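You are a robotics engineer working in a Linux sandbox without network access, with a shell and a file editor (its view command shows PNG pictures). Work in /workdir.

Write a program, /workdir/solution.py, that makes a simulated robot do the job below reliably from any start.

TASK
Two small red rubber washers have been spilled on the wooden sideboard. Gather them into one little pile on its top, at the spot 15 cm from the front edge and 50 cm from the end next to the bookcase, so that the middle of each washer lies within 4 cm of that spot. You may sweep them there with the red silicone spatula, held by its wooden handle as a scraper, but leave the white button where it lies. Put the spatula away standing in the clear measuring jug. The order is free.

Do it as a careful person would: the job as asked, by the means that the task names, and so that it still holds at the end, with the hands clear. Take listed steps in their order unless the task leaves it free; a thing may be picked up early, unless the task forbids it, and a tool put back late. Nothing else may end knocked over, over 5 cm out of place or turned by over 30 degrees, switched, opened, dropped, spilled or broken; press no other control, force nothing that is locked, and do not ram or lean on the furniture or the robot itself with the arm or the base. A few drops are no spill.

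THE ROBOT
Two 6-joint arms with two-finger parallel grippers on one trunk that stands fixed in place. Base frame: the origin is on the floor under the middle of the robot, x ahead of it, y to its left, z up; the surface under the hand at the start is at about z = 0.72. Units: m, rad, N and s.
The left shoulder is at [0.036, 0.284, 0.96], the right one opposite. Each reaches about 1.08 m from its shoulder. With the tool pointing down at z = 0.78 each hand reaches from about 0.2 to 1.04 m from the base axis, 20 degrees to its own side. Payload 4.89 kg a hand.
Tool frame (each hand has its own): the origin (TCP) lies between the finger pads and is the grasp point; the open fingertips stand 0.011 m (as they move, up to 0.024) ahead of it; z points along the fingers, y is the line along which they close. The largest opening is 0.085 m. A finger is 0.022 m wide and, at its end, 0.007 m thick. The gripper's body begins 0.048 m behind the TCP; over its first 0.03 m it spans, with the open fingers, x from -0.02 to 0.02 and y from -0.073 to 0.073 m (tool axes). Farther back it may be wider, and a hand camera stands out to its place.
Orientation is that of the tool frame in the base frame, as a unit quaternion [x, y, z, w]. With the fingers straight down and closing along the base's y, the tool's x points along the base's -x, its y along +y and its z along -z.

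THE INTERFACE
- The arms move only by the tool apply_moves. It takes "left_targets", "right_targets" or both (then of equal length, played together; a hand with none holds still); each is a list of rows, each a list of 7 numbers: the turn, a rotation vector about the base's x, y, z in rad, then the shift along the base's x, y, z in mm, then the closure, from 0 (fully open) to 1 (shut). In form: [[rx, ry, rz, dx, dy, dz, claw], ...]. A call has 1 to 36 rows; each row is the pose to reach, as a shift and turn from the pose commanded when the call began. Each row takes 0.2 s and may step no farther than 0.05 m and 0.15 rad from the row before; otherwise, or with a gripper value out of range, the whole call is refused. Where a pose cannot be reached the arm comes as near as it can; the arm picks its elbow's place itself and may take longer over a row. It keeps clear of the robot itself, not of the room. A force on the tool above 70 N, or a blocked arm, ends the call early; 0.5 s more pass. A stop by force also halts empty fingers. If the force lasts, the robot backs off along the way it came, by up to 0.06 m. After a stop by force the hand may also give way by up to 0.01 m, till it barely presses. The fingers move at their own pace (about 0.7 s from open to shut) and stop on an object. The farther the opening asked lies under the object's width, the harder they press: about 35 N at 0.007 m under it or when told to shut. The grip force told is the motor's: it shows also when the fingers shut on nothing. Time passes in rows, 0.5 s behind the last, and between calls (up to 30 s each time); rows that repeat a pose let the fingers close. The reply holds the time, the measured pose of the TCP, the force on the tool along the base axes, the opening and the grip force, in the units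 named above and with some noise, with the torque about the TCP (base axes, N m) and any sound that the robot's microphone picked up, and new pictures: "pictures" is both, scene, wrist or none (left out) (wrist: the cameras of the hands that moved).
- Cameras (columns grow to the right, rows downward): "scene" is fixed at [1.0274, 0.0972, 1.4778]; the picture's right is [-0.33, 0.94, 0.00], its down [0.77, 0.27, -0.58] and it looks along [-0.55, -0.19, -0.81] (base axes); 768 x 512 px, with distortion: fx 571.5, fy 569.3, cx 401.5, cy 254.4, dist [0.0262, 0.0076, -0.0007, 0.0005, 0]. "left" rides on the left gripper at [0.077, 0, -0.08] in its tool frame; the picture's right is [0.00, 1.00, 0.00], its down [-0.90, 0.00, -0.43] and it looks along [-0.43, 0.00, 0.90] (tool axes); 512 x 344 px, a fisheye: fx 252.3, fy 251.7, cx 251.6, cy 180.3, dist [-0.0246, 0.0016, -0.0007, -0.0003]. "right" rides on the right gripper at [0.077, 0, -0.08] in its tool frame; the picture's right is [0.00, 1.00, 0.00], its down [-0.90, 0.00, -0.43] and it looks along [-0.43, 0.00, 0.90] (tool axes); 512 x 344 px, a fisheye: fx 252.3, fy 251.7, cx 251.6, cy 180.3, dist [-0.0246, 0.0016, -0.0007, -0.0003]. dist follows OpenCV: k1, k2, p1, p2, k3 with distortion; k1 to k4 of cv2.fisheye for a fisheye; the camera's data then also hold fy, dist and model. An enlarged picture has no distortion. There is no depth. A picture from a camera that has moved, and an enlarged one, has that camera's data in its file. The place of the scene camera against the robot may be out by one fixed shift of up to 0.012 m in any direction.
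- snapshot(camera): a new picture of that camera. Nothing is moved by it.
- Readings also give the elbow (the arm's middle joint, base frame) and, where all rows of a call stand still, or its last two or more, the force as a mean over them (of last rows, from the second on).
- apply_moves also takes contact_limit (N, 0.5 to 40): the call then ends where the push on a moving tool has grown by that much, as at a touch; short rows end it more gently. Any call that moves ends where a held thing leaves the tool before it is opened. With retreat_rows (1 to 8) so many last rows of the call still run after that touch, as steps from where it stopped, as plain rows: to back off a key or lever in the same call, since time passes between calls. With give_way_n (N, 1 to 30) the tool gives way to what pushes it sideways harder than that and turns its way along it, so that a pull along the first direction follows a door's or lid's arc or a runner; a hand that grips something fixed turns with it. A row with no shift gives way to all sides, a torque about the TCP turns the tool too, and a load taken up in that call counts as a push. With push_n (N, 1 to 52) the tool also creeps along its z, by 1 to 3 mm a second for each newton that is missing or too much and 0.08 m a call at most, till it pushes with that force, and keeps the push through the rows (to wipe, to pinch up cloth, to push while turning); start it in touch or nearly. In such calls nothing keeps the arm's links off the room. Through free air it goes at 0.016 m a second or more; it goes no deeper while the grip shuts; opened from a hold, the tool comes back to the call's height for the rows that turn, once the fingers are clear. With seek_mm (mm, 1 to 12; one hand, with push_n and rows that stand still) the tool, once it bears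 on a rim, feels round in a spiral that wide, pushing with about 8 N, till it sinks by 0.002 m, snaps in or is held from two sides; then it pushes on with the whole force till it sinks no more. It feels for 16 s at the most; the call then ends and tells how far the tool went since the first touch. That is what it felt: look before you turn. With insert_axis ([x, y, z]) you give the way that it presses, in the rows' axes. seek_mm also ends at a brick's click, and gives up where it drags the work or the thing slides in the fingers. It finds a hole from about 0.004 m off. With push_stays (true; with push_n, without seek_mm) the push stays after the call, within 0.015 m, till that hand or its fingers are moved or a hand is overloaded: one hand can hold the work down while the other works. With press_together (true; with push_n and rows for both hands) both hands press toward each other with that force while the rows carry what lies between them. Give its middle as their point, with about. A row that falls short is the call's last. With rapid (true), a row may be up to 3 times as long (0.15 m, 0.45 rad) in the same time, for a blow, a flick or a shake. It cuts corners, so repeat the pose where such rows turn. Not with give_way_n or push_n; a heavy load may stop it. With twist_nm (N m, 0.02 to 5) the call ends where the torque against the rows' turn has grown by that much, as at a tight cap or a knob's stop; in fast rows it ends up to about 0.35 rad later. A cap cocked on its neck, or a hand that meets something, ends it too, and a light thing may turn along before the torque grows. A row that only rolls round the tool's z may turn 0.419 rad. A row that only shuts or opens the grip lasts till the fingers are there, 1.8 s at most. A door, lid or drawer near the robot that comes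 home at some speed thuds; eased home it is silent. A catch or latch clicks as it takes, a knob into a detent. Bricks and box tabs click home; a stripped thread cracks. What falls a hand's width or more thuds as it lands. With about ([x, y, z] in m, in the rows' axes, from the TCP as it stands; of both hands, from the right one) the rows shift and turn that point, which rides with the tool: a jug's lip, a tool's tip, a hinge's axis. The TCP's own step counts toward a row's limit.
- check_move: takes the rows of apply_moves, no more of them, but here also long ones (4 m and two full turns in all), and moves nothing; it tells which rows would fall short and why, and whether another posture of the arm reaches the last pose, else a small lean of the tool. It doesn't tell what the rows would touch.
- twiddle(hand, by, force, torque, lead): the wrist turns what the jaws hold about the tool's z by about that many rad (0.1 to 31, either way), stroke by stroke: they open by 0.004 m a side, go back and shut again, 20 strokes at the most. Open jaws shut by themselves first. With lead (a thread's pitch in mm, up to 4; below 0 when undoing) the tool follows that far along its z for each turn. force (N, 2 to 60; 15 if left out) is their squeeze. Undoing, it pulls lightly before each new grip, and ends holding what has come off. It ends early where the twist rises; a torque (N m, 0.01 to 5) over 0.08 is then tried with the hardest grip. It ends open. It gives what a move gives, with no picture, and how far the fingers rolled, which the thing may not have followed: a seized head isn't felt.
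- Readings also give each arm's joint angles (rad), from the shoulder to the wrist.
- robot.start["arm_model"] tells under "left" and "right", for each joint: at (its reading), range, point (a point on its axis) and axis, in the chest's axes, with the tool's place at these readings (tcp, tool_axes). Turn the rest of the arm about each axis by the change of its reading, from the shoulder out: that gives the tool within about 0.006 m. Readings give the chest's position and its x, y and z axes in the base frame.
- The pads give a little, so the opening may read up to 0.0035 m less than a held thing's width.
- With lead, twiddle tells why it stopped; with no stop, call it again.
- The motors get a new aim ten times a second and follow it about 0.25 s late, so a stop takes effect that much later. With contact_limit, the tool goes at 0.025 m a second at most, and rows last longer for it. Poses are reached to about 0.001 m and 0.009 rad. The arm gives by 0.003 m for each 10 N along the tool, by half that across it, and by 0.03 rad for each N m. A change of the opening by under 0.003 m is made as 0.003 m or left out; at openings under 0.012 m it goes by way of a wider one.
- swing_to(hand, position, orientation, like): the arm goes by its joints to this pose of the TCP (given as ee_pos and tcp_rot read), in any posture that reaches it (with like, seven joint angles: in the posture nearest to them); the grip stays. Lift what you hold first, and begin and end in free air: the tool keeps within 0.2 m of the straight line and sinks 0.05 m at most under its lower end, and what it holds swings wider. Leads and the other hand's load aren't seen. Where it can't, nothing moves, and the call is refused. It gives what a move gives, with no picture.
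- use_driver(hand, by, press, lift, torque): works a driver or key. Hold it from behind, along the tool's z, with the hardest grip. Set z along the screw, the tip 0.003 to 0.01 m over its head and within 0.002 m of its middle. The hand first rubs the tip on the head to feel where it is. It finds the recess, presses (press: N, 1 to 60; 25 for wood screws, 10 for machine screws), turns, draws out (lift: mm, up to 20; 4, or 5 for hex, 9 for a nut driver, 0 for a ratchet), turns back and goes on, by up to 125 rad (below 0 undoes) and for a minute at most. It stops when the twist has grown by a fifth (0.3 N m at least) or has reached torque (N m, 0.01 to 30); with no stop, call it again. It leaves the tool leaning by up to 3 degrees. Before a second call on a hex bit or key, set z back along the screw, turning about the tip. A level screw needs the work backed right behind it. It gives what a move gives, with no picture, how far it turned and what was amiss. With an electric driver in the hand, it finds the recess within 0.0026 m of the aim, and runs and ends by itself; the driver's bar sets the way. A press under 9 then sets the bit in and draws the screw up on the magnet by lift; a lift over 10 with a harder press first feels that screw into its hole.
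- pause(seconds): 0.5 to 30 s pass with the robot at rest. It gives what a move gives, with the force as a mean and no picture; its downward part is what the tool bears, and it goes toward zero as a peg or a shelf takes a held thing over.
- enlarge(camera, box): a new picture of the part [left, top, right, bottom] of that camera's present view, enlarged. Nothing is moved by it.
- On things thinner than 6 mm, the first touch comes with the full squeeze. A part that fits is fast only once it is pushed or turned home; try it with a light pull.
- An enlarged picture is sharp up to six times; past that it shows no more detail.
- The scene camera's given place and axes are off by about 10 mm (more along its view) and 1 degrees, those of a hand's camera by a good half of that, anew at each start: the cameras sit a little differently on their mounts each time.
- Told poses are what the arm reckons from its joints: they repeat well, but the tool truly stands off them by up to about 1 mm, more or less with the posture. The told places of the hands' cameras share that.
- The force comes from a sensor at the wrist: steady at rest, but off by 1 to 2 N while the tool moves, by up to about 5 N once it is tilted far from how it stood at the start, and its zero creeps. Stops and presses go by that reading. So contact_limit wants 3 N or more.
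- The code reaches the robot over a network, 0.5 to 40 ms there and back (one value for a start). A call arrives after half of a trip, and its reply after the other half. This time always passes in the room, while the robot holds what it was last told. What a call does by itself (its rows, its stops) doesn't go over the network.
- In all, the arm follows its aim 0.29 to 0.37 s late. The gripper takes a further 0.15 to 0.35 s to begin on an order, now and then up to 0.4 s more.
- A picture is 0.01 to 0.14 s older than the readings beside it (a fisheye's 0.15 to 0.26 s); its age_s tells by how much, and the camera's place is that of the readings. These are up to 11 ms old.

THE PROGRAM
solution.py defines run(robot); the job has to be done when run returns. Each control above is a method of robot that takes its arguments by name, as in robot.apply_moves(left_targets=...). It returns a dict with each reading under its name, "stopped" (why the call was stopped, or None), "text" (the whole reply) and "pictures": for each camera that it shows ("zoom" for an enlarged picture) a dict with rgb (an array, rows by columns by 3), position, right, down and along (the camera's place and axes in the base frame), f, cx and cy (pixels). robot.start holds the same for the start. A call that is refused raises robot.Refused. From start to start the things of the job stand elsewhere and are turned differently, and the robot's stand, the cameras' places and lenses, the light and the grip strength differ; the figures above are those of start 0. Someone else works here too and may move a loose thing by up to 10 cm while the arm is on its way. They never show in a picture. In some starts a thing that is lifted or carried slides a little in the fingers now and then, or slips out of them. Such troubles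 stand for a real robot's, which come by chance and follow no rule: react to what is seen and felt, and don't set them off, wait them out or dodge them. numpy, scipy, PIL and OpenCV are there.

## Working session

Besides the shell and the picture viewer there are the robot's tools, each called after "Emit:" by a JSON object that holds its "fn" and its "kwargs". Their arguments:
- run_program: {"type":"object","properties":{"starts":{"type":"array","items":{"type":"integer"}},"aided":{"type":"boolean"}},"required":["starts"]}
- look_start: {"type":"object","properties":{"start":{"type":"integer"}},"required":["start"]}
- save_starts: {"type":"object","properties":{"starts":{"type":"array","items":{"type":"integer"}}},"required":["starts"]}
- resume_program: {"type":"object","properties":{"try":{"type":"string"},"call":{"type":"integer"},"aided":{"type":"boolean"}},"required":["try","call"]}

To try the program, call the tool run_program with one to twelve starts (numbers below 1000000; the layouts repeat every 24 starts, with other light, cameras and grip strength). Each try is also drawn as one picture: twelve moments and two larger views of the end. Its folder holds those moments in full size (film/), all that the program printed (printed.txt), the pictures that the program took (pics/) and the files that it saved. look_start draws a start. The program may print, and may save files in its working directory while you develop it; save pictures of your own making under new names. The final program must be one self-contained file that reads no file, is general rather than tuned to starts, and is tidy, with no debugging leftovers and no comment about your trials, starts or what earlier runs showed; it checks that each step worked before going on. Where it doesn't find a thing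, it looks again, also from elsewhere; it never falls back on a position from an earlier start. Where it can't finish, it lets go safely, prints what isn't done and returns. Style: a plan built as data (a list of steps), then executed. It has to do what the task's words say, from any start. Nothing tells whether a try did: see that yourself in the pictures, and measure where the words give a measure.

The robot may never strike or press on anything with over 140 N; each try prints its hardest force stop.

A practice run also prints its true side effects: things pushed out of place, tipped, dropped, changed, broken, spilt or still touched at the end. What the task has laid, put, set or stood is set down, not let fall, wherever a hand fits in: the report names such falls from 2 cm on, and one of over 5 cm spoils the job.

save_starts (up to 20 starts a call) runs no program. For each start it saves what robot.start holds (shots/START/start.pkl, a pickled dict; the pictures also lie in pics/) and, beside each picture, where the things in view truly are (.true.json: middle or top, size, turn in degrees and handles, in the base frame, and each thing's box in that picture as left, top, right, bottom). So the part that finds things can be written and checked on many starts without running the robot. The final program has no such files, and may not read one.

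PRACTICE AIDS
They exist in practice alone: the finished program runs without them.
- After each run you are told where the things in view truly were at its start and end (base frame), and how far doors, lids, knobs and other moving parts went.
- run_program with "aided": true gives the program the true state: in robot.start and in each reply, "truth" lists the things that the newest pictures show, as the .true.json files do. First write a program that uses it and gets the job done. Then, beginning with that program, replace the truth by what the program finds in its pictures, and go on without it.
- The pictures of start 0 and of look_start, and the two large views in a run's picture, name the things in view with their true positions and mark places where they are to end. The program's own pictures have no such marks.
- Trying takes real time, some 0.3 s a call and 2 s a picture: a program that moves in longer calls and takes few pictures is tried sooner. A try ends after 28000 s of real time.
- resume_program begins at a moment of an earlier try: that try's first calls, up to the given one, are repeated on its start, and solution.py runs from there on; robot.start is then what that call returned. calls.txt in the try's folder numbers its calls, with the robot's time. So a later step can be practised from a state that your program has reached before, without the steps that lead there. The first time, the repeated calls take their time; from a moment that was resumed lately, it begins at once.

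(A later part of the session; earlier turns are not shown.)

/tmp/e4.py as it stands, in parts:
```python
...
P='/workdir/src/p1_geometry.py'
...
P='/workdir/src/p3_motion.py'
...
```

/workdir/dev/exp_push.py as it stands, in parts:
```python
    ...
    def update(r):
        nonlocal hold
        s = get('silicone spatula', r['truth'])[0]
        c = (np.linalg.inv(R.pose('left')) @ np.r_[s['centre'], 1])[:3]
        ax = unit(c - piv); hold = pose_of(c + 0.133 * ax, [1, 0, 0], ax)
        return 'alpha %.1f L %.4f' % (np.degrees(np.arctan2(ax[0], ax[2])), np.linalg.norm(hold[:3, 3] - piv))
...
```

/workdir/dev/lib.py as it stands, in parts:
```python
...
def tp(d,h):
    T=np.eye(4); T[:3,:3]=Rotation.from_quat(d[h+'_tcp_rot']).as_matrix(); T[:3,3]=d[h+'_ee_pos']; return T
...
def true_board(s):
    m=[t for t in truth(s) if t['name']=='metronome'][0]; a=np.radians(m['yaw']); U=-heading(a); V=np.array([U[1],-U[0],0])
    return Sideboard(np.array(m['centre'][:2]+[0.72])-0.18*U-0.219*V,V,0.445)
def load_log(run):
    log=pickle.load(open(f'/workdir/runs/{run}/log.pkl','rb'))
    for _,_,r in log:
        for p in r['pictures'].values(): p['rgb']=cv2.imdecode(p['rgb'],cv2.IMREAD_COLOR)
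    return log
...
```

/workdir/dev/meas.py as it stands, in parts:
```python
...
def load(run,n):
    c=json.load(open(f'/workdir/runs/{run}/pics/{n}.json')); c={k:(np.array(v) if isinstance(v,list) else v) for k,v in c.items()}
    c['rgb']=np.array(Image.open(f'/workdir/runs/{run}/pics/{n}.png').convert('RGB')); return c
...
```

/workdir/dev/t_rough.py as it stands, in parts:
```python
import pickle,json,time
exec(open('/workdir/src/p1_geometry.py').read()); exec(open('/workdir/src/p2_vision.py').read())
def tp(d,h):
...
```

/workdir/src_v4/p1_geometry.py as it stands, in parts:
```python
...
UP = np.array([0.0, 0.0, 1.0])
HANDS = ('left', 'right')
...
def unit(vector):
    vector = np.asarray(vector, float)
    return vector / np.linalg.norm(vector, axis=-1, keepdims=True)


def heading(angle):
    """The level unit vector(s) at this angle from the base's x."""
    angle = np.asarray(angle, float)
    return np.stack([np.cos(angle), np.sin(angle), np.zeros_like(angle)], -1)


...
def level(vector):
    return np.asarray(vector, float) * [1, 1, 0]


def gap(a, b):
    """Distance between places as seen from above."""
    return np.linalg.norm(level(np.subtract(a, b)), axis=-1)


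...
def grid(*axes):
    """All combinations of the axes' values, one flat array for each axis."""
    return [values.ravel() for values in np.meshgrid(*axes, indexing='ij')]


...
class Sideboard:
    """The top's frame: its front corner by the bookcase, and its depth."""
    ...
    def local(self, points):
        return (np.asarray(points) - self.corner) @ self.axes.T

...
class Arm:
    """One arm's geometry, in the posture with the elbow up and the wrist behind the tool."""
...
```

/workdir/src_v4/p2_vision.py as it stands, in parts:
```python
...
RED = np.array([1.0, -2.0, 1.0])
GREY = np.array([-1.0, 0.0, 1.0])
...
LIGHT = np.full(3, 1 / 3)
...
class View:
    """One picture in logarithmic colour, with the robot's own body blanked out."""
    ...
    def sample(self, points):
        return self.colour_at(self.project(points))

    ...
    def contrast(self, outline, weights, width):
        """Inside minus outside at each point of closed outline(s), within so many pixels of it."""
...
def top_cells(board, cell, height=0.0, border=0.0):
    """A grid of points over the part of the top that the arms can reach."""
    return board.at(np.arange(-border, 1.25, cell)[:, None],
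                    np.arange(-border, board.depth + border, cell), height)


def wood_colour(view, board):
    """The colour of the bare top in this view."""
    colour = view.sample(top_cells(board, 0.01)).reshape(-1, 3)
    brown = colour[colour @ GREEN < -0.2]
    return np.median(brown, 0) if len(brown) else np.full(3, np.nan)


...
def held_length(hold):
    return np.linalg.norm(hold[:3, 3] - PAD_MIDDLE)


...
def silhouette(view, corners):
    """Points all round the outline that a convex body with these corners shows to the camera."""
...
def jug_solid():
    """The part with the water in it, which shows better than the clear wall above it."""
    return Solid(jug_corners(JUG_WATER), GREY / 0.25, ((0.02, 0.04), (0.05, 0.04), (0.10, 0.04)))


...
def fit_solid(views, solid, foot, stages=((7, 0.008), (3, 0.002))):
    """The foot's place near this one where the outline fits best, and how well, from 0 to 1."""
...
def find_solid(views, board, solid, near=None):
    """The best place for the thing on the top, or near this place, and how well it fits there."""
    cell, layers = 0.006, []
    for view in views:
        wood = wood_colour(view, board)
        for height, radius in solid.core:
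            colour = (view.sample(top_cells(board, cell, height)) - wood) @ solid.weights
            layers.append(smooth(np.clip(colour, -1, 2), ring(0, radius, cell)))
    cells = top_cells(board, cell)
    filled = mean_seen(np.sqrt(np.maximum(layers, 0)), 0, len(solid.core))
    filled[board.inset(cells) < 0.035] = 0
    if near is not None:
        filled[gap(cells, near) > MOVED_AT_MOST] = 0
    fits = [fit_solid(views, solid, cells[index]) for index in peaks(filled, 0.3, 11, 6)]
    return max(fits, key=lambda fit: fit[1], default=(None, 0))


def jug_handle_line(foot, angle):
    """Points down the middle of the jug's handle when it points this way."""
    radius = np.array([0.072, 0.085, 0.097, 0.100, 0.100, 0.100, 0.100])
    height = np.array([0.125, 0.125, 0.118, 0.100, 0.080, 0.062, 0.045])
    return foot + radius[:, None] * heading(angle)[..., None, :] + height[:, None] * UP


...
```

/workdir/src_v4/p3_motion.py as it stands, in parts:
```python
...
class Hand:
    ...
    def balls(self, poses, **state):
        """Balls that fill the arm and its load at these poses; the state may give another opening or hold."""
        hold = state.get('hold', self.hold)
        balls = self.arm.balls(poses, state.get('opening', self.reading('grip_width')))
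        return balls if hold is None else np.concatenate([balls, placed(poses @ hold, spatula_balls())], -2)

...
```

View /tmp/v.png

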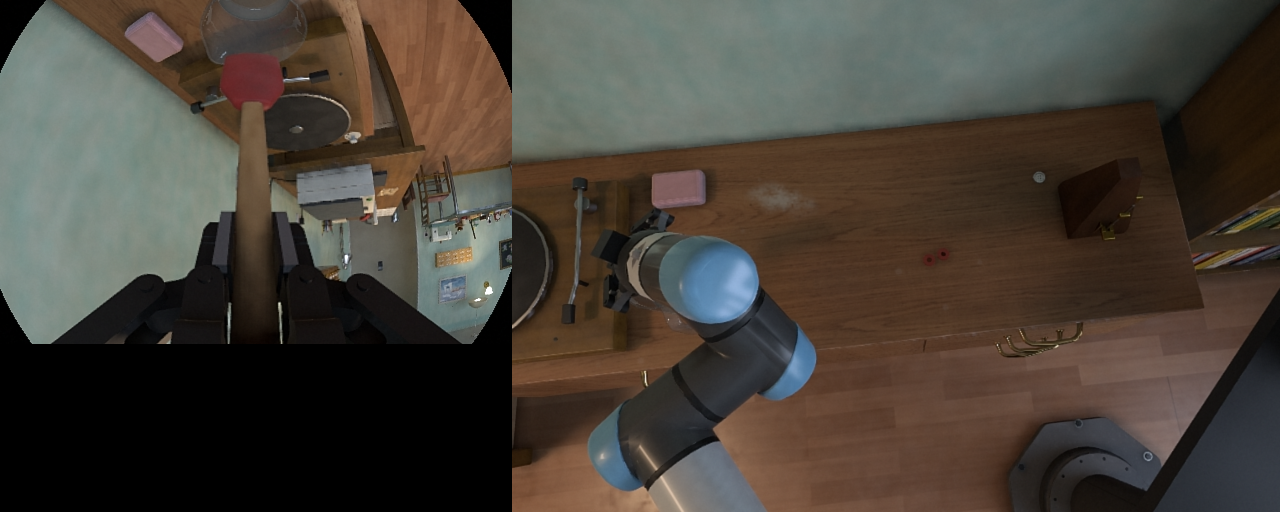

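```bash
cd /workdir; OMP_NUM_THREADS=1 python3 - <<'E'
exec(open('/workdir/dev/lib.py').read())
np.set_printoptions(legacy='1.25',suppress=True,linewidth=200)
for run in ('030_start82','030_start87'):
    log=pickle.load(open(f'runs/{run}/log.pkl','rb')); T=true_board(int(run[9:])); last=None
    for i,(n,k,r) in enumerate(log):
        w=[t for t in r.get('truth') or [] if t['name']=='tap washer']
        if i==20: print(w[0])
        s=sorted((tuple((1000*T.local(t['centre'])).round().astype(int)),t['yaw']) for t in w)
        if len(w)==2 and s!=last: print(run[9:],i,s); last=s
E
```

```text
82 0 [((389, 99, 2), 45.0), ((526, 109, 2), -97.0)]
{'name': 'tap washer', 'centre': [0.629, -0.149, 0.722], 'size': [0.024, 0.024, 0.004], 'yaw': 45.0, 'tilt': 0, 'foot_top_z': [0.72, 0.724]}
82 46 [((389, 99, 2), 45.0), ((519, 129, 2), -96.0)]
82 56 [((389, 99, 2), 45.0), ((516, 141, 2), -93.0)]
82 66 [((425, 115, 2), 49.0), ((516, 141, 2), -93.0)]
82 69 [((463, 137, 2), 45.0), ((516, 141, 2), -93.0)]
87 0 [((408, 80, 2), -141.0), ((763, 80, 2), 106.0)]
{'name': 'tap washer', 'centre': [0.558, -0.193, 0.722], 'size': [0.024, 0.024, 0.004], 'yaw': -141.0, 'tilt': 0, 'foot_top_z': [0.72, 0.724]}
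87 43 [((431, 104, 2), -143.0), ((763, 80, 2), 106.0)]
87 46 [((454, 126, 2), -143.0), ((763, 80, 2), 106.0)]
87 49 [((465, 136, 2), -135.0), ((763, 80, 2), 106.0)]
87 57 [((492, 152, 2), -17.0), ((763, 80, 2), 106.0)]
87 65 [((492, 152, 2), -17.0), ((717, 90, 2), 106.0)]
87 68 [((492, 152, 2), -17.0), ((674, 101, 2), 112.0)]
87 72 [((492, 152, 2), -17.0), ((633, 109, 2), 112.0)]
87 85 [((492, 152, 2), -17.0), ((543, 136, 2), 159.0)]
87 88 [((491, 153, 2), -17.0), ((513, 142, 2), 161.0)]
```

```bash
cd /workdir; cat > dev/pushes2.py <<'E'
"""pushes2.py RUNS: one line per push, with true pivot"""
exec(open('/workdir/dev/lib.py').read())
np.set_printoptions(legacy='1.25',suppress=True,linewidth=200)
def pushes(run):
    log=pickle.load(open(f'/workdir/runs/{run}/log.pkl','rb')); d={}; W=None
    def after(i,name,n):
        for j in range(i,min(i+3,len(log))):
            w=[t for t in log[j][2].get('truth') or [] if t['name']==name]
            if len(w)>=n: return w
        return []
    for i,(n,k,r) in enumerate(log):
        prev=dict(d); d.update(r)
        w=[t for t in r.get('truth') or [] if t['name']=='tap washer']
        if n=='apply_moves' and k.get('contact_limit')==4:
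            H=r['state']['holds'][0]; H2=log[min(i+3,len(log)-1)][2]['state']['holds'][0]
            if H2 is None: continue
            A=tp(prev,'left')@H; B=tp(d,'left')@H2; way=unit(level(np.array(k['left_targets'][-1][3:6])))
            w0=min(W,key=lambda w:gap(w['centre'],A[:3,3]+.02*way)); ws=after(i+1,'tap washer',1); w1=min(ws,key=lambda w:gap(w['centre'],B[:3,3]+.014*way)) if ws else None
            tl=lambda P:np.degrees(np.arcsin(P[:3,2]@way)); f=lambda w,P:1000*(w['centre']-P[:3,3])@way
            yield dict(run=run[9:],i=i,first='set_blade_down' in log[i-1][2]['stack'],t0=tl(A),t1=tl(B),face='fb'[int(A[:3,0]@way<0)],len=1000*gap(tp(prev,'left')[:3,3],tp(d,'left')[:3,3]),a0=f(w0,A),a1=f(w1,B) if w1 else np.nan,
                 mv=1000*gap(w0['centre'],w1['centre']) if w1 else np.nan,dyaw=(w1['yaw']-w0['yaw']+180)%360-180 if w1 else np.nan,tilt=w1['tilt'] if w1 else np.nan,h=1000*(B[2,3]-.72),stop=bool(r['stopped']))
        if len(w)==2: W=w
if __name__=='__main__':
    for run in sys.argv[2:]:
        for p in pushes(run):
            if eval(sys.argv[1],{},p): print('{run} {i} {0} {face} tilt {t0:.1f}>{t1:.1f} len {len:.0f} ahead {a0:.0f}>{a1:.0f} moved {mv:.0f} dyaw {dyaw:.0f} wt {tilt} h {h:.1f} {1}'.format('F' if p['first'] else '-','STOP'*p['stop'],**p))
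E
OMP_NUM_THREADS=1 python3 dev/pushes2.py "t0<2" $(ls runs | grep ^030); echo; OMP_NUM_THREADS=1 python3 dev/pushes2.py "t0>2 and (a1>17 or abs(dyaw)>15)" $(ls runs | grep ^030);  OMP_NUM_THREADS=1 python3 dev/pushes2.py "t0>2" $(ls runs | grep ^030) | wc -l
```

```text
77 128 F f tilt -6.2>-8.4 len 52 ahead 27>19 moved 36 dyaw -3 wt 0 h 2.1 
77 131 - f tilt -8.4>-8.4 len 44 ahead 19>15 moved 39 dyaw -2 wt 0 h 2.7 
77 134 - f tilt -8.4>-11.9 len 41 ahead 15>15 moved 28 dyaw -9 wt 0 h 4.4 
78 43 F b tilt -6.3>-7.0 len 46 ahead 29>24 moved 38 dyaw 8 wt 0 h 0.5 STOP
78 51 F b tilt -6.1>-6.9 len 52 ahead 29>16 moved 36 dyaw 0 wt 0 h 1.7 
79 47 F b tilt -5.9>-6.7 len 42 ahead 28>16 moved 28 dyaw 0 wt 0 h 1.3 
79 50 - b tilt -6.7>-7.8 len 31 ahead 16>17 moved 28 dyaw -4 wt 0 h 1.4 
79 58 F b tilt -6.1>-7.6 len 46 ahead 28>16 moved 28 dyaw 4 wt 0 h 1.2 
79 61 - b tilt -7.6>-11.0 len 36 ahead 16>15 moved 22 dyaw 1 wt 19 h 3.8 STOP
82 46 F b tilt -6.4>-7.4 len 37 ahead 29>18 moved 21 dyaw 1 wt 0 h 1.0 
82 56 F b tilt -6.0>-6.6 len 23 ahead 31>22 moved 12 dyaw 3 wt 0 h 0.5 STOP
87 43 F b tilt -6.0>-6.5 len 48 ahead 31>18 moved 33 dyaw -2 wt 0 h 2.1 
87 46 - b tilt -6.5>-7.2 len 34 ahead 18>18 moved 32 dyaw 0 wt 0 h 2.2 
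87 49 - b tilt -7.2>-7.9 len 13 ahead 18>23 moved 15 dyaw 8 wt 0 h 3.1 STOP
91 44 F b tilt -6.4>-7.6 len 48 ahead 28>15 moved 31 dyaw 1 wt 0 h 1.2 
91 57 F b tilt -6.1>-7.3 len 50 ahead 27>15 moved 34 dyaw -1 wt 0 h 1.1 
92 46 F b tilt -5.9>-6.2 len 41 ahead 27>15 moved 28 dyaw 1 wt 0 h 2.5 
92 95 F b tilt -6.2>-6.7 len 42 ahead 28>18 moved 30 dyaw 6 wt 0 h 1.9 
95 44 F b tilt -6.4>-8.1 len 40 ahead 31>80 moved 301 dyaw 0 wt 0 h 2.2 
95 57 F b tilt -6.0>-7.3 len 41 ahead 30>77 moved 296 dyaw -5 wt 0 h 1.5 
96 45 F b tilt -5.6>-6.8 len 52 ahead 25>-5 moved 17 dyaw 0 wt 0 h 4.7 
96 55 F b tilt -6.4>-9.3 len 48 ahead 29>18 moved 26 dyaw -3 wt 0 h 3.1 
96 65 F b tilt -5.9>-8.3 len 51 ahead 27>17 moved 32 dyaw -8 wt 0 h 1.5 
96 73 F b tilt -6.2>-7.5 len 42 ahead 29>17 moved 26 dyaw -8 wt 0 h 2.2 
99 58 F f tilt -6.3>-10.7 len 54 ahead 31>21 moved 26 dyaw 4 wt 0 h 3.4 
99 66 F f tilt -6.0>-8.9 len 56 ahead 31>17 moved 31 dyaw -3 wt 0 h 2.8 
99 69 - f tilt -8.9>-10.5 len 36 ahead 17>8 moved 21 dyaw 2 wt 0 h 4.2 
99 79 F f tilt -6.0>-6.8 len 45 ahead 30>18 moved 31 dyaw 6 wt 0 h 2.2 
99 82 - f tilt -6.8>-8.2 len 35 ahead 18>17 moved 28 dyaw 0 wt 0 h 3.6 
99 85 - f tilt -8.2>-9.1 len 40 ahead 16>18 moved 39 dyaw -8 wt 0 h 3.4 

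77 43 F f tilt 11.3>10.4 len 42 ahead 25>17 moved 30 dyaw 2 wt 0 h -0.5 
77 46 - f tilt 10.4>10.2 len 35 ahead 17>17 moved 34 dyaw 0 wt 0 h -0.6 
77 117 F f tilt 10.9>10.4 len 52 ahead 29>17 moved 39 dyaw 1 wt 0 h 0.1 
77 142 F f tilt 11.0>9.8 len 49 ahead 20>18 moved 43 dyaw 0 wt 0 h -0.2 
77 151 - f tilt 10.6>9.3 len 45 ahead 16>21 moved 45 dyaw 0 wt 0 h -0.5 
77 154 - f tilt 9.3>10.8 len 48 ahead 21>18 moved 50 dyaw 0 wt 0 h 0.9 
77 157 - f tilt 10.8>10.5 len 35 ahead 18>18 moved 34 dyaw 0 wt 0 h 0.6 
78 59 F f tilt 10.8>7.4 len 55 ahead 29>17 moved 30 dyaw 0 wt 0 h 1.2 
78 67 F f tilt 4.1>3.8 len 58 ahead 28>27 moved 57 dyaw 0 wt 0 h 1.7 
79 71 F b tilt 11.3>11.1 len 39 ahead 27>36 moved 47 dyaw 2 wt 0 h 0.6 
79 74 - b tilt 11.0>11.1 len 27 ahead 35>20 moved 11 dyaw -4 wt 0 h 0.8 
82 66 F f tilt 11.0>10.6 len 50 ahead 27>18 moved 40 dyaw 4 wt 0 h 0.5 
82 69 - f tilt 10.6>8.9 len 40 ahead 18>28 moved 43 dyaw -4 wt 0 h -1.0 
87 57 F b tilt 11.0>10.7 len 45 ahead 30>17 moved 31 dyaw 118 wt 180 h 1.0 
87 65 F f tilt 11.1>10.8 len 56 ahead 27>20 moved 48 dyaw 0 wt 0 h 0.2 
87 68 - f tilt 10.8>10.3 len 48 ahead 20>18 moved 44 dyaw 6 wt 0 h 0.3 
87 82 F f tilt 11.0>10.7 len 43 ahead -4>48 moved 94 dyaw 47 wt 180 h 0.6 
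87 85 - f tilt 10.7>10.7 len 33 ahead -46>15 moved 94 dyaw 47 wt 180 h 1.4 
91 70 F b tilt 11.1>11.0 len 48 ahead 26>221 moved 296 dyaw -130 wt 0 h 0.4 
91 83 F f tilt 11.3>10.9 len 53 ahead 27>26 moved 50 dyaw 1 wt 0 h 0.2 
91 89 - f tilt 10.5>9.7 len 39 ahead 16>30 moved 51 dyaw 1 wt 0 h -0.3 
91 92 - f tilt 9.7>9.5 len 50 ahead 30>28 moved 47 dyaw -1 wt 0 h -0.5 
91 98 - f tilt 9.1>9.3 len 31 ahead 15>18 moved 34 dyaw 0 wt 0 h -0.7 
92 108 F f tilt 10.9>10.8 len 50 ahead 25>21 moved 45 dyaw 1 wt 0 h 0.3 
92 111 - f tilt 10.8>10.5 len 45 ahead 21>18 moved 42 dyaw 0 wt 0 h 0.6 
92 117 - f tilt 10.5>9.3 len 38 ahead 15>25 moved 44 dyaw 1 wt 0 h -0.5 
92 120 - f tilt 9.3>9.7 len 43 ahead 26>17 moved 36 dyaw 0 wt 0 h -0.4 
95 73 - f tilt 10.7>10.7 len 46 ahead 16>20 moved 50 dyaw 2 wt 0 h 0.2 
95 76 - f tilt 10.5>10.5 len 50 ahead 21>31 moved 60 dyaw 1 wt 0 h -0.0 
96 83 F b tilt 11.3>10.9 len 48 ahead 28>19 moved 38 dyaw -1 wt 0 h -0.1 
96 86 - b tilt 10.9>10.8 len 36 ahead 19>31 moved 48 dyaw -19 wt 0 h 0.3 
96 89 - b tilt 10.8>10.6 len 34 ahead 31>28 moved 30 dyaw 5 wt 0 h -0.0 
99 44 F f tilt 11.1>12.1 len 44 ahead 29>18 moved 38 dyaw 2 wt 0 h 1.7 
99 47 - f tilt 12.0>11.7 len 29 ahead 18>26 moved 36 dyaw 0 wt 0 h 1.0 
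99 50 - f tilt 11.7>11.4 len 31 ahead 26>22 moved 26 dyaw -1 wt 0 h 1.3 
99 93 F f tilt 11.1>11.8 len 49 ahead 23>19 moved 48 dyaw -34 wt 0 h 1.4 
99 96 - f tilt 11.7>11.3 len 45 ahead 20>21 moved 46 dyaw 0 wt 0 h 1.4 
99 99 - f tilt 11.4>11.5 len 45 ahead 21>21 moved 45 dyaw 0 wt 0 h 1.0 
99 102 - f tilt 11.5>11.5 len 46 ahead 21>23 moved 47 dyaw 0 wt 0 h 1.1 
99 105 - f tilt 11.5>11.5 len 44 ahead 23>22 moved 43 dyaw 0 wt 0 h 1.7 
99 108 - f tilt 11.5>11.0 len 36 ahead 22>19 moved 32 dyaw 1 wt 0 h 0.9 
59
```

```bash
cd /workdir
OMP_NUM_THREADS=1 python3 - <<'E'
exec(open('/workdir/dev/lib.py').read())
import os
n=0
for f in sorted(glob.glob('runs/0[1-3]*/log.pkl')):
    run=f.split('/')[1]; log=pickle.load(open(f,'rb')); last={}; held=False
    if not log[0][2].get('truth'): continue
    n+=1
    for i,(nm,k,r) in enumerate(log):
        st=r.get('state') or {}
        if any(h is not None for h in st.get('holds',[])): held=True; last.pop('silicone spatula',None)
        for t in r.get('truth') or []:
            name=t['name']
            if name in('water jug','coat button','metronome') or (name=='silicone spatula' and not any(h is not None for h in st.get('holds',[]))):
                c=np.array(t.get('centre',t.get('top')))
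                if name in last and gap(c,last[name])>.015: print(run,i,name,round(gap(c,last[name]),3),r['stack'][:3])
                last[name]=c
        w=[np.array(t['centre']) for t in r.get('truth') or [] if t['name']=='tap washer']
        if len(w)==2:
            if 'w' in last and not held and max(min(gap(a,b) for b in last['w']) for a in w)>.015: print(run,i,'washer')
            last['w']=w
print(n)
E
```

```text
016_start51 192 silicone spatula 0.017 ['search', 'go_to_outlook', 'travel']
030_start92 131 water jug 0.084 ['put_down', 'lay_down', 'travel']
030_start92 133 water jug 0.018 ['put_down', 'lay_down', 'open_to']
62
```

```bash
cd /workdir; sed -n 1,135p src/p2_vision.py; sed -n '/^def red_in_jug/,/^def [a-z_]*(/p' src/p2_vision.py; sed -n '/^def hold_of/,$p' src/p2_vision.py | head -90
```

```text
# ---------------------------------------------------------------------------- pictures

# Weights on the logarithms of red, green and blue; none but LIGHT depends on the brightness.
RED = np.array([1.0, -2.0, 1.0])
GREY = np.array([-1.0, 0.0, 1.0])
GREEN = np.array([-1.0, 1.0, 0.0])
LIGHT = np.full(3, 1 / 3)
WHITE = 0.5 * GREY + 0.5 * LIGHT


def mean_seen(values, axis=None, least=1):
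    """The mean of the values that were seen, with at least so many counted."""
    return np.nansum(values, axis) / np.maximum(np.isfinite(values).sum(axis), least)


def smooth(image, kernel):
    """The image averaged under a kernel; NaN where less than half of that was seen."""
    kernel = (kernel / kernel.sum()).astype(np.float32)
    seen = cv2.filter2D(np.isfinite(image).astype(np.float32), -1, kernel)
    total = cv2.filter2D(np.nan_to_num(image).astype(np.float32), -1, kernel)
    return np.where(seen > 0.5, total / np.maximum(seen, 0.5), np.nan)


def ring(inner, outer, cell):
    """A kernel that covers the cells between two radii."""
    span = np.arange(-int(outer / cell), int(outer / cell) + 1) * cell
    radius = np.hypot(span[:, None], span)
    return ((radius >= inner) & (radius <= outer)).astype(np.float32)


def peaks(image, floor, apart, most):
    """Indices of the highest local maxima above the floor."""
    image = np.nan_to_num(image, nan=-np.inf)
    found = np.argwhere((image == ndimage.maximum_filter(image, apart)) & (image > floor))
    return [tuple(index) for index in sorted(found, key=lambda i: -image[tuple(i)])[:most]]


def climb(score, start, steps, halvings):
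    """Pattern search for the parameters with the highest score; gives them and that score."""
    moves = np.array(sorted(itertools.product((-1, 0, 1), repeat=len(steps)), key=np.count_nonzero))
    best = np.asarray(start, float)
    for halving in range(halvings + 1):
        for _ in range(8):
            trials = best + moves * np.multiply(steps, 0.5 ** halving)
            scores = score(trials)
            best = trials[np.argmax(scores)]
            if np.argmax(scores) == 0:
                break
    return best, scores.max()


class View:
    """One picture in logarithmic colour, with the robot's own body blanked out."""

    def __init__(self, camera, picture, errors, body):
        self.camera, self.picture, self.errors = camera, picture, errors
        self.fisheye = picture.get('model') == 'fisheye'
        rgb = cv2.GaussianBlur(picture['rgb'].astype(np.float32), (0, 0), 0.6)
        self.colour = np.log(rgb + 5)
        self.colour[self._blanked(body)] = np.nan

    def _blanked(self, body):
        mask = np.zeros(self.colour.shape[:2], np.uint8)
        sight = body[:, :3] - self.position
        distance = np.linalg.norm(sight, axis=1)
        ahead = (sight @ self.picture['along'] > 0.01) & (distance > body[:, 3] + 0.02)
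        circle = heading(np.linspace(0, 2 * np.pi, 14, endpoint=False))
        for ball, direction in zip(body[ahead], unit(sight[ahead])):
            rim = carry(pose_of(ball[:3], self.picture['right'], direction), 1.2 * ball[3] * circle)
            pixels = self.project(rim)
            pixels = pixels[np.isfinite(pixels[:, 0])].astype(np.int32)
            if len(pixels) > 2:
                cv2.fillConvexPoly(mask, cv2.convexHull(pixels), 1)
        if self.fisheye:
            rows, columns = np.indices(mask.shape)
            off_centre = np.hypot(columns - self.picture['cx'], rows - self.picture['cy'])
            mask[off_centre > 0.99 * self.picture['f']] = 1
        return mask > 0

    def frame(self, error=None):
        """The camera's place and axes, corrected by its mounting error (a turn and a shift)."""
        error = self.errors[self.camera] if error is None else error
        axes = np.column_stack([self.picture[name] for name in ('right', 'down', 'along')])
        return (self.picture['position'] + axes @ error[3:],
                axes @ Rotation.from_rotvec(error[:3]).as_matrix())

    @property
    def position(self):
        return self.frame()[0]

    def project(self, points, error=None):
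        position, axes = self.frame(error)
        x, y, z = np.moveaxis((points - position) @ axes, -1, 0)
        k = self.picture['dist']
        if self.fisheye:
            radius = np.hypot(x, y) + 1e-12
            angle = np.arctan2(radius, z)
            scale = np.where(angle < 1.5, angle * np.polyval([*k[::-1], 1], angle ** 2) / radius, np.nan)
            a, b = x * scale, y * scale
        else:
            z = np.where(z > 0.4 * np.hypot(x, y), z, np.nan)
            x, y = x / z, y / z
            square = x * x + y * y
            scale = np.polyval([k[4], k[1], k[0], 1], square)
            a = x * scale + 2 * k[2] * x * y + k[3] * (square + 2 * x * x)
            b = y * scale + 2 * k[3] * x * y + k[2] * (square + 2 * y * y)
        return np.stack([self.picture['cx'] + self.picture['f'] * a,
                         self.picture['cy'] + self.picture['fy'] * b], -1)

    def colour_at(self, pixels):
        """The colour at these pixels; NaN where it is blanked or outside the picture."""
        flat = np.nan_to_num(pixels, nan=-9).astype(np.float32).reshape(-1, pixels.shape[-2], 2)
        colour = cv2.remap(self.colour, flat, None, cv2.INTER_LINEAR, borderValue=(np.nan,) * 3)
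        return colour.reshape(pixels.shape[:-1] + (3,))

    def sample(self, points):
        return self.colour_at(self.project(points))

    def grain(self, point):
        """About how much of the top one pixel covers at this point."""
        sight = self.position - point
        return np.linalg.norm(sight) ** 1.5 / np.sqrt(max(sight[2], 0.02)) / self.picture['f']

    def contrast(self, outline, weights, width):
        """Inside minus outside at each point of closed outline(s), within so many pixels of it."""
        pixels = self.project(outline)
        tangent = np.roll(pixels, -1, -2) - np.roll(pixels, 1, -2)
        normal = tangent[..., ::-1] * [1, -1] / (np.linalg.norm(tangent, axis=-1, keepdims=True) + 1e-9)
        middle = mean_seen(pixels, -2)[..., None, :]
        normal *= np.sign(np.nansum(normal * (pixels - middle), (-1, -2), keepdims=True))
        steps = [self.colour_at(pixels - offset * normal) - self.colour_at(pixels + offset * normal)
                 for offset in width * np.array([1 / 3, 2 / 3, 1])]
        return np.sum(np.mean(steps, 0) * weights, -1)


def red_in_jug(view, board, foot):
    """How red the reddest part of the jug's inside looks, or NaN where the view doesn't show it."""
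    radius, angle, height = grid((0, 0.012, 0.024), np.radians(np.arange(0, 360, 30)), (0.02, 0.05, 0.08))
    inside = view.sample(foot + radius[:, None] * heading(angle) + height[:, None] * UP)
    red = (inside - wood_colour(view, board)) @ RED
    return np.nanpercentile(red, 85) if np.isfinite(red).mean() > 0.7 else np.nan


def cluster(sightings, radius):
def hold_of(angle, length, aside=0.0):
    """Pose(s) of the spatula in the tool frame, pinched so far from its tip and swung by this angle."""
    angle, length, aside = np.broadcast_arrays(angle, length, aside)
    axis = np.stack([np.sin(angle), aside / length, np.cos(angle)], -1)
    face = np.stack([np.cos(angle), 0 * angle, -np.sin(angle)], -1)
    return pose_of(PAD_MIDDLE + length[..., None] * axis, face, axis)


def held_length(hold):
    return np.linalg.norm(hold[:3, 3] - PAD_MIDDLE)


def find_hold(view, tool, length):
    """The held spatula's pose in the tool frame, from the blade's outline, or None.

    The picture tells little about the length, which is kept unless another one fits clearly better.
    """
    def score(trials, width):
        match = spatula_match([view], tool @ hold_of(*trials.T), width, handle=False)
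        return match - 8 * np.abs(trials[:, 1] - length)

    starts = np.column_stack(grid(np.radians(np.arange(-30, 90, 1.5)), length, np.arange(-2, 3) * 0.005))
    best = starts[np.argmax(score(starts, 6))]
    best, match = climb(lambda trials: score(trials, 2), best, (0.01, 0.008, 0.002), 4)
    return hold_of(*best) if match > 0.25 else None


def silhouette(view, corners):
    """Points all round the outline that a convex body with these corners shows to the camera."""
    facing = pose_of(view.position, view.picture['right'], corners.mean(0) - view.position)
    seen = carry(np.linalg.inv(facing), corners)
    hull = cv2.convexHull((seen[:, :2] / seen[:, 2:]).astype(np.float32), returnPoints=False).ravel()
    loop = corners[np.append(hull, hull[0])]
    run = np.append(0, np.cumsum(np.linalg.norm(np.diff(loop, axis=0), axis=1)))
    stations = np.linspace(0, run[-1], 90, endpoint=False)
    return np.column_stack([np.interp(stations, run, column) for column in loop.T])


Solid = namedtuple('Solid', 'corners weights core')
Solid.__doc__ = """A convex thing: its corners round its foot's middle, the colour in which it stands
out (scaled to about 1), and (height, radius) of some discs that lie inside it."""


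def jug_corners(height):
    """Points round the jug's foot, and round its wall at this height."""
    circle = heading(np.linspace(0, 2 * np.pi, 36, endpoint=False))
    radius = np.interp(height, (0, JUG_HEIGHT), (JUG_FOOT_RADIUS, JUG_RIM_RADIUS))
    return np.vstack([JUG_FOOT_RADIUS * circle, radius * circle + height * UP])


def jug_solid():
    """The part with the water in it, which shows better than the clear wall above it."""
    return Solid(jug_corners(JUG_WATER), GREY / 0.25, ((0.02, 0.04), (0.05, 0.04), (0.10, 0.04)))


def metronome_solid(board):
    square = np.array([(1, 1, 0), (1, -1, 0), (-1, -1, 0), (-1, 1, 0)]) @ board.axes
    corners = np.vstack([METRONOME_HALF_FOOT * square, METRONOME_HALF_TOP * square + METRONOME_HEIGHT * UP])
    return Solid(corners, -LIGHT / 0.5, ((0.01, 0.045), (0.07, 0.035), (0.14, 0.02)))


def fit_solid(views, solid, foot, stages=((7, 0.008), (3, 0.002))):
    """The foot's place near this one where the outline fits best, and how well, from 0 to 1."""
    match = 0
    for width, step in stages:
        outlines = [silhouette(view, foot + solid.corners) for view in views]

        def score(shifts):
            shifts = np.pad(shifts, ((0, 0), (0, 1)))[:, None]
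            fits = [np.clip(view.contrast(outline + shifts, solid.weights, width), -0.3, 1)
                    for view, outline in zip(views, outlines)]
            return mean_seen(np.stack(fits), (0, -1), 70)

        shift, match = climb(score, (0, 0), (step, step), 2)
        foot = foot + np.append(shift, 0)
    return foot, match


def find_solid(views, board, solid, near=None):
    """The best place for the thing on the top, or near this place, and how well it fits there."""
    cell, layers = 0.006, []
    for view in views:
        wood = wood_colour(view, board)
        for height, radius in solid.core:
            colour = (view.sample(top_cells(board, cell, height)) - wood) @ solid.weights
            layers.append(smooth(np.clip(colour, -1, 2), ring(0, radius, cell)))
    cells = top_cells(board, cell)
    filled = mean_seen(np.sqrt(np.maximum(layers, 0)), 0, len(solid.core))
    filled[board.inset(cells) < 0.035] = 0
    if near is not None:
```

```bash
cd /workdir; sed -n '/^def views_of/,$p' dev/lib.py; ls dev; cat > dev/jugs.py <<'E'
"""jugs.py RUNS: jug scores at each look"""
exec(open('/workdir/dev/lib.py').read())
def looks(run):
    log=load_log(run); d={}; arms=[Arm(h,log[0][2]) for h in HANDS]
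    for i,(n,k,r) in enumerate(log):
        d.update(r)
        if n=='snapshot' and k['camera']=='scene' and r['stack'][-1]=='look':
            st=r['state']; body=np.vstack([a.balls(tp(d,h),d[h+'_grip_width']) for a,h in zip(arms,HANDS)])
            (c,p),=log[i-1][2]['pictures'].items(); b=Sideboard.__new__(Sideboard); vars(b).update(st['board'])
            yield i,r,st,b,[View(c,p,st['errors'],body),View('scene',r['pictures']['scene'],st['errors'],body)]
if __name__=='__main__':
  rows=[]
  for run in sys.argv[1:]:
    jug=None
    for i,r,st,b,views in looks(run):
        if jug is None: jug=st['jug']
        if run.endswith('92') and i>131: break
        S=jug_solid(); p,m=fit_solid(views,S,jug)
        vis=[int(np.isfinite(v.contrast(silhouette(v,jug+S.corners),S.weights,3)).sum()) for v in views]
        import itertools
        # false candidates
        cell=top_cells(b,.03).reshape(-1,3); best=(None,0)
        q,n=find_solid(views,b,S,jug)
        rows.append((run[9:],i,r['stack'][0],vis,round(float(m),2),round(1000*float(gap(p,jug))),None if q is None else round(1000*float(gap(q,jug))),round(float(n),2)))
  pickle.dump(rows,open('/tmp/jugs_%s.pkl'%sys.argv[1],'wb'))
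E
export OMP_NUM_THREADS=1; R=($(ls runs | grep -E "^(030|029)")); time (python3 dev/jugs.py ${R[@]:0:12} & python3 dev/jugs.py ${R[@]:12}; wait); python3 - <<'E'
import pickle,glob,numpy as np
rows=sum((pickle.load(open(f,'rb')) for f in glob.glob('/tmp/jugs_*.pkl')),[])
print(len(rows))
for lo,hi in((0,10),(10,30),(30,50),(50,70),(70,100),(100,200)):
    m=[r[4] for r in rows if lo<=sum(r[3])<hi]; print(lo,hi,len(m),np.percentile(m,[0,5,50,100]).round(2) if m else '')
print('drift',[r for r in rows if r[4]>.42 and r[5]>8][:12])
print('false',[r for r in rows if r[6] and r[6]>20 and r[7]>.3][:12])
print('hover',[(r[0],r[3],r[4]) for r in rows if r[2]=='stand_in_jug' and r[4]<.6])
E
```

```text
def views_of(log,errors):
    out=[]; d={}
    for i,(n,k,r) in enumerate(log):
        d.update(r)
        if r['pictures']:
            body=np.vstack([Arm(h,log[0][2]).balls(tp(d,h),d[h+'_grip_width']) for h in HANDS])
            for c,p in r['pictures'].items():
                v=View(c,p,errors,body); v.call=i; v.reply=dict(d); out.append(v)
    return out
def new_errors(): return {c:np.zeros(6) for c in('left','right','scene')}
def all_truth(log):
    T={}
    for _,_,r in log:
        for t in r.get('truth') or []: T[(t['name'],tuple(t.get('centre',t.get('top'))))]=t
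    return list(T.values())
def sheet(ims,cols,path='/tmp/a.png',size=None):
    size=size or ims[0].shape[1::-1]; ims=[cv2.resize(i,size,interpolation=cv2.INTER_AREA) for i in ims]
    ims+= [ims[0]*0]*(-len(ims)%cols)
    cv2.imwrite(path,np.vstack([np.hstack(ims[i:i+cols]) for i in range(0,len(ims),cols)])[...,::-1])
base.py
build.sh
cam.py
dbg_route.py
ed.py
exp_phys.py
exp_push.py
exp_push10.py
exp_push11.py
exp_push12.py
exp_push2.py
exp_push3.py
exp_push4.py
exp_push5.py
exp_push6.py
exp_push7.py
exp_push8.py
exp_push9.py
exp_side.py
exp_survey.py
exp_survey2.py
expo.py
inhand.py
lib.py
meas.py
mk_resume.py
mock.py
mont.py
pushes.py
pushes2.py
rec.py
recs.py
recs2.py
resume_head.py
show.py
slips.py
steps.py
strokes.py
t_hold.py
t_injug.py
t_rough.py
t_survey.py
wash.py
539
0 10 0 
10 30 0 
30 50 2 [0.37 0.38 0.44 0.5 ]
50 70 1 [0.7 0.7 0.7 0.7]
70 100 242 [0.58 0.59 0.79 0.95]
100 200 294 [0.44 0.56 0.73 0.94]
drift [('91', 117, 'clear_hands', [90, 90], 0.57, 13, 13, 0.57)]
false [('66', 53, 'sweep', [81, 90], 0.72, 2, 147, 0.34), ('66', 56, 'sweep', [70, 90], 0.74, 2, 147, 0.42), ('68', 90, 'stand_in_jug', [90, 80], 0.68, 2, 215, 0.41), ('68', 93, 'clear_hands', [90, 90], 0.65, 4, 203, 0.42), ('69', 102, 'clear_hands', [0, 90], 0.73, 8, 73, 0.39), ('70', 127, 'stand_in_jug', [90, 83], 0.56, 3, 46, 0.34), ('70', 132, 'stand_in_jug', [90, 90], 0.65, 2, 172, 0.4), ('74', 91, 'stand_in_jug', [90, 90], 0.67, 1, 163, 0.38), ('76', 83, 'stand_in_jug', [80, 70], 0.53, 3, 150, 0.4), ('87', 100, 'stand_in_jug', [84, 90], 0.54, 2, 169, 0.35), ('87', 105, 'stand_in_jug', [90, 90], 0.64, 2, 168, 0.56), ('91', 114, 'stand_in_jug', [78, 90], 0.55, 1, 140, 0.39)]
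hover [('66', [76, 90], 0.58), ('68', [40, 7], 0.5), ('69', [90, 90], 0.53), ('69', [90, 76], 0.56), ('69', [90, 90], 0.55), ('70', [90, 83], 0.56), ('72', [78, 90], 0.53), ('73', [90, 90], 0.57), ('73', [90, 90], 0.53), ('73', [90, 90], 0.5), ('76', [80, 70], 0.53), ('77', [90, 90], 0.56), ('79', [71, 90], 0.47), ('79', [71, 90], 0.59), ('87', [84, 90], 0.54), ('91', [75, 90], 0.49), ('91', [78, 90], 0.55), ('92', [30, 0], 0.37)]
real	0m59.169s
user	1m8.561s
sys	0m0.888s
```

```bash
cd /workdir; cat > dev/jugs2.py <<'E'
exec(open('/workdir/dev/jugs.py').read().split("if __name__")[0])
import inspect
src=open('/workdir/src/p2_vision.py').read(); f=src[src.index('def find_solid'):src.index('def jug_handle_line')].replace('find_solid','cands').replace("return max(fits, key=lambda fit: fit[1], default=(None, 0))","return fits"); exec(f)
rows=[]
for run in sys.argv[1:]:
    jug=None
    for j,(i,r,st,b,views) in enumerate(looks(run)):
        if jug is None: jug=st['jug']
        if run.endswith('92') and i>131: break
        if j%3 and r['stack'][0]!='stand_in_jug': continue
        for p,m in cands(views,b,jug_solid()):
            if m>.38:
                radius, angle, height = grid((0, 0.012, 0.024), np.radians(np.arange(0, 360, 30)), (0.01, 0.03))
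                P=p+radius[:,None]*heading(angle)+height[:,None]*UP
                c=np.nanmedian(np.vstack([v.sample(P)-wood_colour(v,b) for v in views]),0)
                rows.append((run[9:],i,gap(p,jug)<.02,st['stowed'] or r['stack'][0]=='stand_in_jug',m,c@RED,c@GREY,c@LIGHT,*b.local(p)[:2]))
pickle.dump(rows,open('/tmp/j2_%s.pkl'%sys.argv[1],'wb'))
E
export OMP_NUM_THREADS=1; R=($(ls runs | grep -E "^(030|029)")); (python3 dev/jugs2.py ${R[@]:0:12} & python3 dev/jugs2.py ${R[@]:12}; wait) 2>/dev/null; python3 - <<'E'
import pickle,glob,numpy as np
rows=sum((pickle.load(open(f,'rb')) for f in glob.glob('/tmp/j2_*.pkl')),[])
for name,sel in(('true',[r for r in rows if r[2] and not r[3]]),('true,late',[r for r in rows if r[2] and r[3]]),('false',[r for r in rows if not r[2]])):
    A=np.array([r[4:8] for r in sel],float); print(name,len(A)); print(np.nanpercentile(A,[0,5,50,95,100],axis=0).T.round(2))
for r in sorted([r for r in rows if not r[2] and r[5]<.2],key=lambda r:-r[4])[:10]: print(r[:2],np.round(r[4:],2))
E
```

```text
true 160
[[ 0.58  0.59  0.76  0.93  0.94]
 [-0.09 -0.05  0.01  0.06  0.09]
 [ 0.36  0.4   0.48  0.59  0.63]
 [ 0.02  0.1   0.19  0.31  0.38]]
true,late 41
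[[ 0.51  0.6   0.67  0.85  0.91]
 [-0.06 -0.04  0.07  0.23  0.28]
 [ 0.23  0.35  0.47  0.54  0.61]
 [ 0.01  0.05  0.12  0.26  0.3 ]]
false 198
[[ 0.38  0.39  0.43  0.52  0.64]
 [-0.32 -0.16  0.14  0.31  0.34]
 [-0.14  0.16  0.44  0.69  0.78]
 [-0.92 -0.18  0.51  0.71  0.76]]
('66', 74) [0.64 0.17 0.36 0.22 0.23 0.12]
('67', 51) [ 0.58 -0.06  0.16 -0.11  1.26  0.37]
('67', 96) [ 0.57 -0.15  0.64  0.62  1.2   0.47]
('85', 104) [ 0.57 -0.12  0.66  0.39  0.2   0.48]
('66', 91) [ 0.53  0.08  0.63 -0.1   1.11  0.21]
('76', 79) [ 0.53 -0.19  0.73 -0.07 -0.01  0.45]
('79', 76) [0.51 0.02 0.57 0.07 1.11 0.12]
('71', 19) [ 0.51 -0.11  0.38 -0.43  0.03  0.13]
('69', 87) [ 0.5  -0.23 -0.12  0.    0.12  0.14]
('79', 56) [ 0.49  0.1   0.13 -0.46  0.02  0.13]
```

```bash
cd /workdir; cat > dev/hts.py <<'E'
"""hts.py RUN from to: tip heights in sweeps"""
exec(open('/workdir/dev/lib.py').read())
np.set_printoptions(legacy='1.25',suppress=True,linewidth=200)
run=sys.argv[1]; log=pickle.load(open(f'/workdir/runs/{run}/log.pkl','rb')); d={}
for i,(n,k,r) in enumerate(log):
    d.update(r)
    if int(sys.argv[2])<=i<=int(sys.argv[3]) and r['stack'][0]=='sweep' and r['state']['holds'][0] is not None and k.get('camera')!='scene':
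        H=r['state']['holds'][0]; P=tp(d,'left'); sp=[t for t in r.get('truth') or [] if t['name']=='silicone spatula']
        print(i,r['stack'][-2:],'tcp z %.1f'%(1000*P[2,3]-720),'ztilt %.2f'%np.degrees(np.arccos(-P[2,2])),'hold a%.1f L%.1f side%.1f'%(np.degrees(np.arctan2(H[0,2],H[2,2])),1000*held_length(H),1000*H[1,3]),'h %.1f'%(1000*(P@H)[2,3]-720),'F',np.round(d['left_force'],1),'cmd dz %.1f'%k['left_targets'][-1][5] if n=='apply_moves' else '',sp and (sp[0]['foot_top_z'][0],sp[0]['tilt']))
E
OMP_NUM_THREADS=1 python3 dev/hts.py 030_start96 40 68 | cut -c1-170;  OMP_NUM_THREADS=1 python3 dev/hts.py 030_start92 43 50 | cut -c1-170
```

```text
41 ['travel', 'move'] tcp z 247.6 ztilt 20.85 hold a27.0 L222.0 side0.0 h 22.2 F [ 0.3  0.5 -0.4] cmd dz 203.4 (0.74, 84)
42 ['sweep', 'look'] tcp z 247.6 ztilt 20.85 hold a27.0 L222.0 side0.0 h 22.2 F [ 0.3  0.5 -0.4]  (0.74, 84)
44 ['set_blade_down', 'move'] tcp z 227.5 ztilt 21.16 hold a26.8 L222.0 side1.7 h 1.9 F [0.3 0.8 0.9] cmd dz -37.1 (0.719, 85)
45 ['sweep', 'move'] tcp z 228.2 ztilt 21.04 hold a26.8 L223.9 side1.8 h 0.7 F [-0.1  0.8 -0.1] cmd dz 0.7 (0.723, 83)
46 ['sweep', 'look'] tcp z 228.2 ztilt 21.04 hold a26.8 L223.9 side1.8 h 0.7 F [-0.1  0.8 -0.1]  (0.723, 83)
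48 ['sweep', 'move'] tcp z 250.5 ztilt 21.16 hold a27.8 L220.4 side1.2 h 26.9 F [ 0.2  0.7 -0.8] cmd dz 22.0 (0.745, 83)
49 ['sweep', 'look'] tcp z 250.5 ztilt 21.16 hold a27.8 L220.4 side1.2 h 26.9 F [ 0.2  0.7 -0.8]  (0.745, 83)
51 ['travel', 'move'] tcp z 245.5 ztilt 21.91 hold a28.1 L220.4 side1.4 h 21.7 F [ 1.   0.1 -0.9] cmd dz -4.7 (0.74, 84)
52 ['sweep', 'look'] tcp z 245.5 ztilt 21.91 hold a28.1 L220.4 side1.4 h 21.7 F [ 1.   0.1 -0.9]  (0.74, 84)
54 ['set_blade_down', 'move'] tcp z 224.7 ztilt 21.92 hold a28.3 L219.4 side1.1 h 2.0 F [0.3 0.6 0.8] cmd dz -37.7 (0.719, 84)
55 ['sweep', 'move'] tcp z 224.8 ztilt 22.63 hold a28.3 L221.4 side1.1 h -0.2 F [ 0.   1.1 -0.8] cmd dz 0.7 (0.721, 81)
56 ['sweep', 'look'] tcp z 224.8 ztilt 22.63 hold a28.3 L221.4 side1.1 h -0.2 F [ 0.   1.1 -0.8]  (0.721, 81)
58 ['sweep', 'move'] tcp z 247.3 ztilt 22.63 hold a31.9 L219.9 side1.2 h 25.6 F [ 0.4  0.8 -0.7] cmd dz 22.0 (0.745, 84)
59 ['sweep', 'look'] tcp z 247.3 ztilt 22.63 hold a31.9 L219.9 side1.2 h 25.6 F [ 0.4  0.8 -0.7]  (0.745, 84)
61 ['travel', 'move'] tcp z 242.0 ztilt 23.31 hold a29.6 L216.4 side1.4 h 22.3 F [ 0.9  0.9 -0.6] cmd dz -5.5 (0.74, 84)
62 ['sweep', 'look'] tcp z 242.0 ztilt 23.31 hold a29.6 L216.4 side1.4 h 22.3 F [ 0.9  0.9 -0.6]  (0.74, 84)
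64 ['set_blade_down', 'move'] tcp z 221.3 ztilt 23.25 hold a29.1 L216.4 side0.8 h 1.4 F [0.8 1.  1.2] cmd dz -37.1 (0.719, 84)
65 ['sweep', 'move'] tcp z 221.7 ztilt 23.14 hold a29.1 L217.9 side0.8 h 0.4 F [ 0.2  0.4 -0.2] cmd dz 0.7 (0.721, 81)
66 ['sweep', 'look'] tcp z 221.7 ztilt 23.14 hold a29.1 L217.9 side0.8 h 0.4 F [ 0.2  0.4 -0.2]  (0.721, 81)
68 ['sweep', 'move'] tcp z 243.9 ztilt 23.27 hold a31.4 L217.9 side1.5 h 23.7 F [ 0.4  0.5 -1.1] cmd dz 22.0 (0.743, 82)
43 ['sweep', 'look'] tcp z 247.5 ztilt 20.72 hold a27.0 L222.0 side0.0 h 22.2 F [-0.3  0.5  0.3]  (0.74, 84)
45 ['set_blade_down', 'move'] tcp z 227.1 ztilt 21.15 hold a27.0 L221.5 side2.6 h 2.1 F [-0.8  0.5  1.8] cmd dz -37.5 (0.719, 84)
46 ['sweep', 'move'] tcp z 228.0 ztilt 21.15 hold a27.0 L223.6 side2.6 h 0.9 F [-0.2  0.9  0.1] cmd dz 0.7 (0.72, 84)
47 ['sweep', 'look'] tcp z 228.0 ztilt 21.15 hold a27.0 L223.6 side2.6 h 0.9 F [-0.2  0.9  0.1]  (0.72, 84)
49 ['sweep', 'move'] tcp z 249.5 ztilt 21.15 hold a27.3 L222.1 side2.4 h 24.0 F [-0.3 -0.2 -0.3] cmd dz 22.0 (0.742, 84)
50 ['sweep', 'look'] tcp z 249.5 ztilt 21.15 hold a27.3 L222.1 side2.4 h 24.0 F [-0.3 -0.2 -0.3]  (0.742, 84)
```

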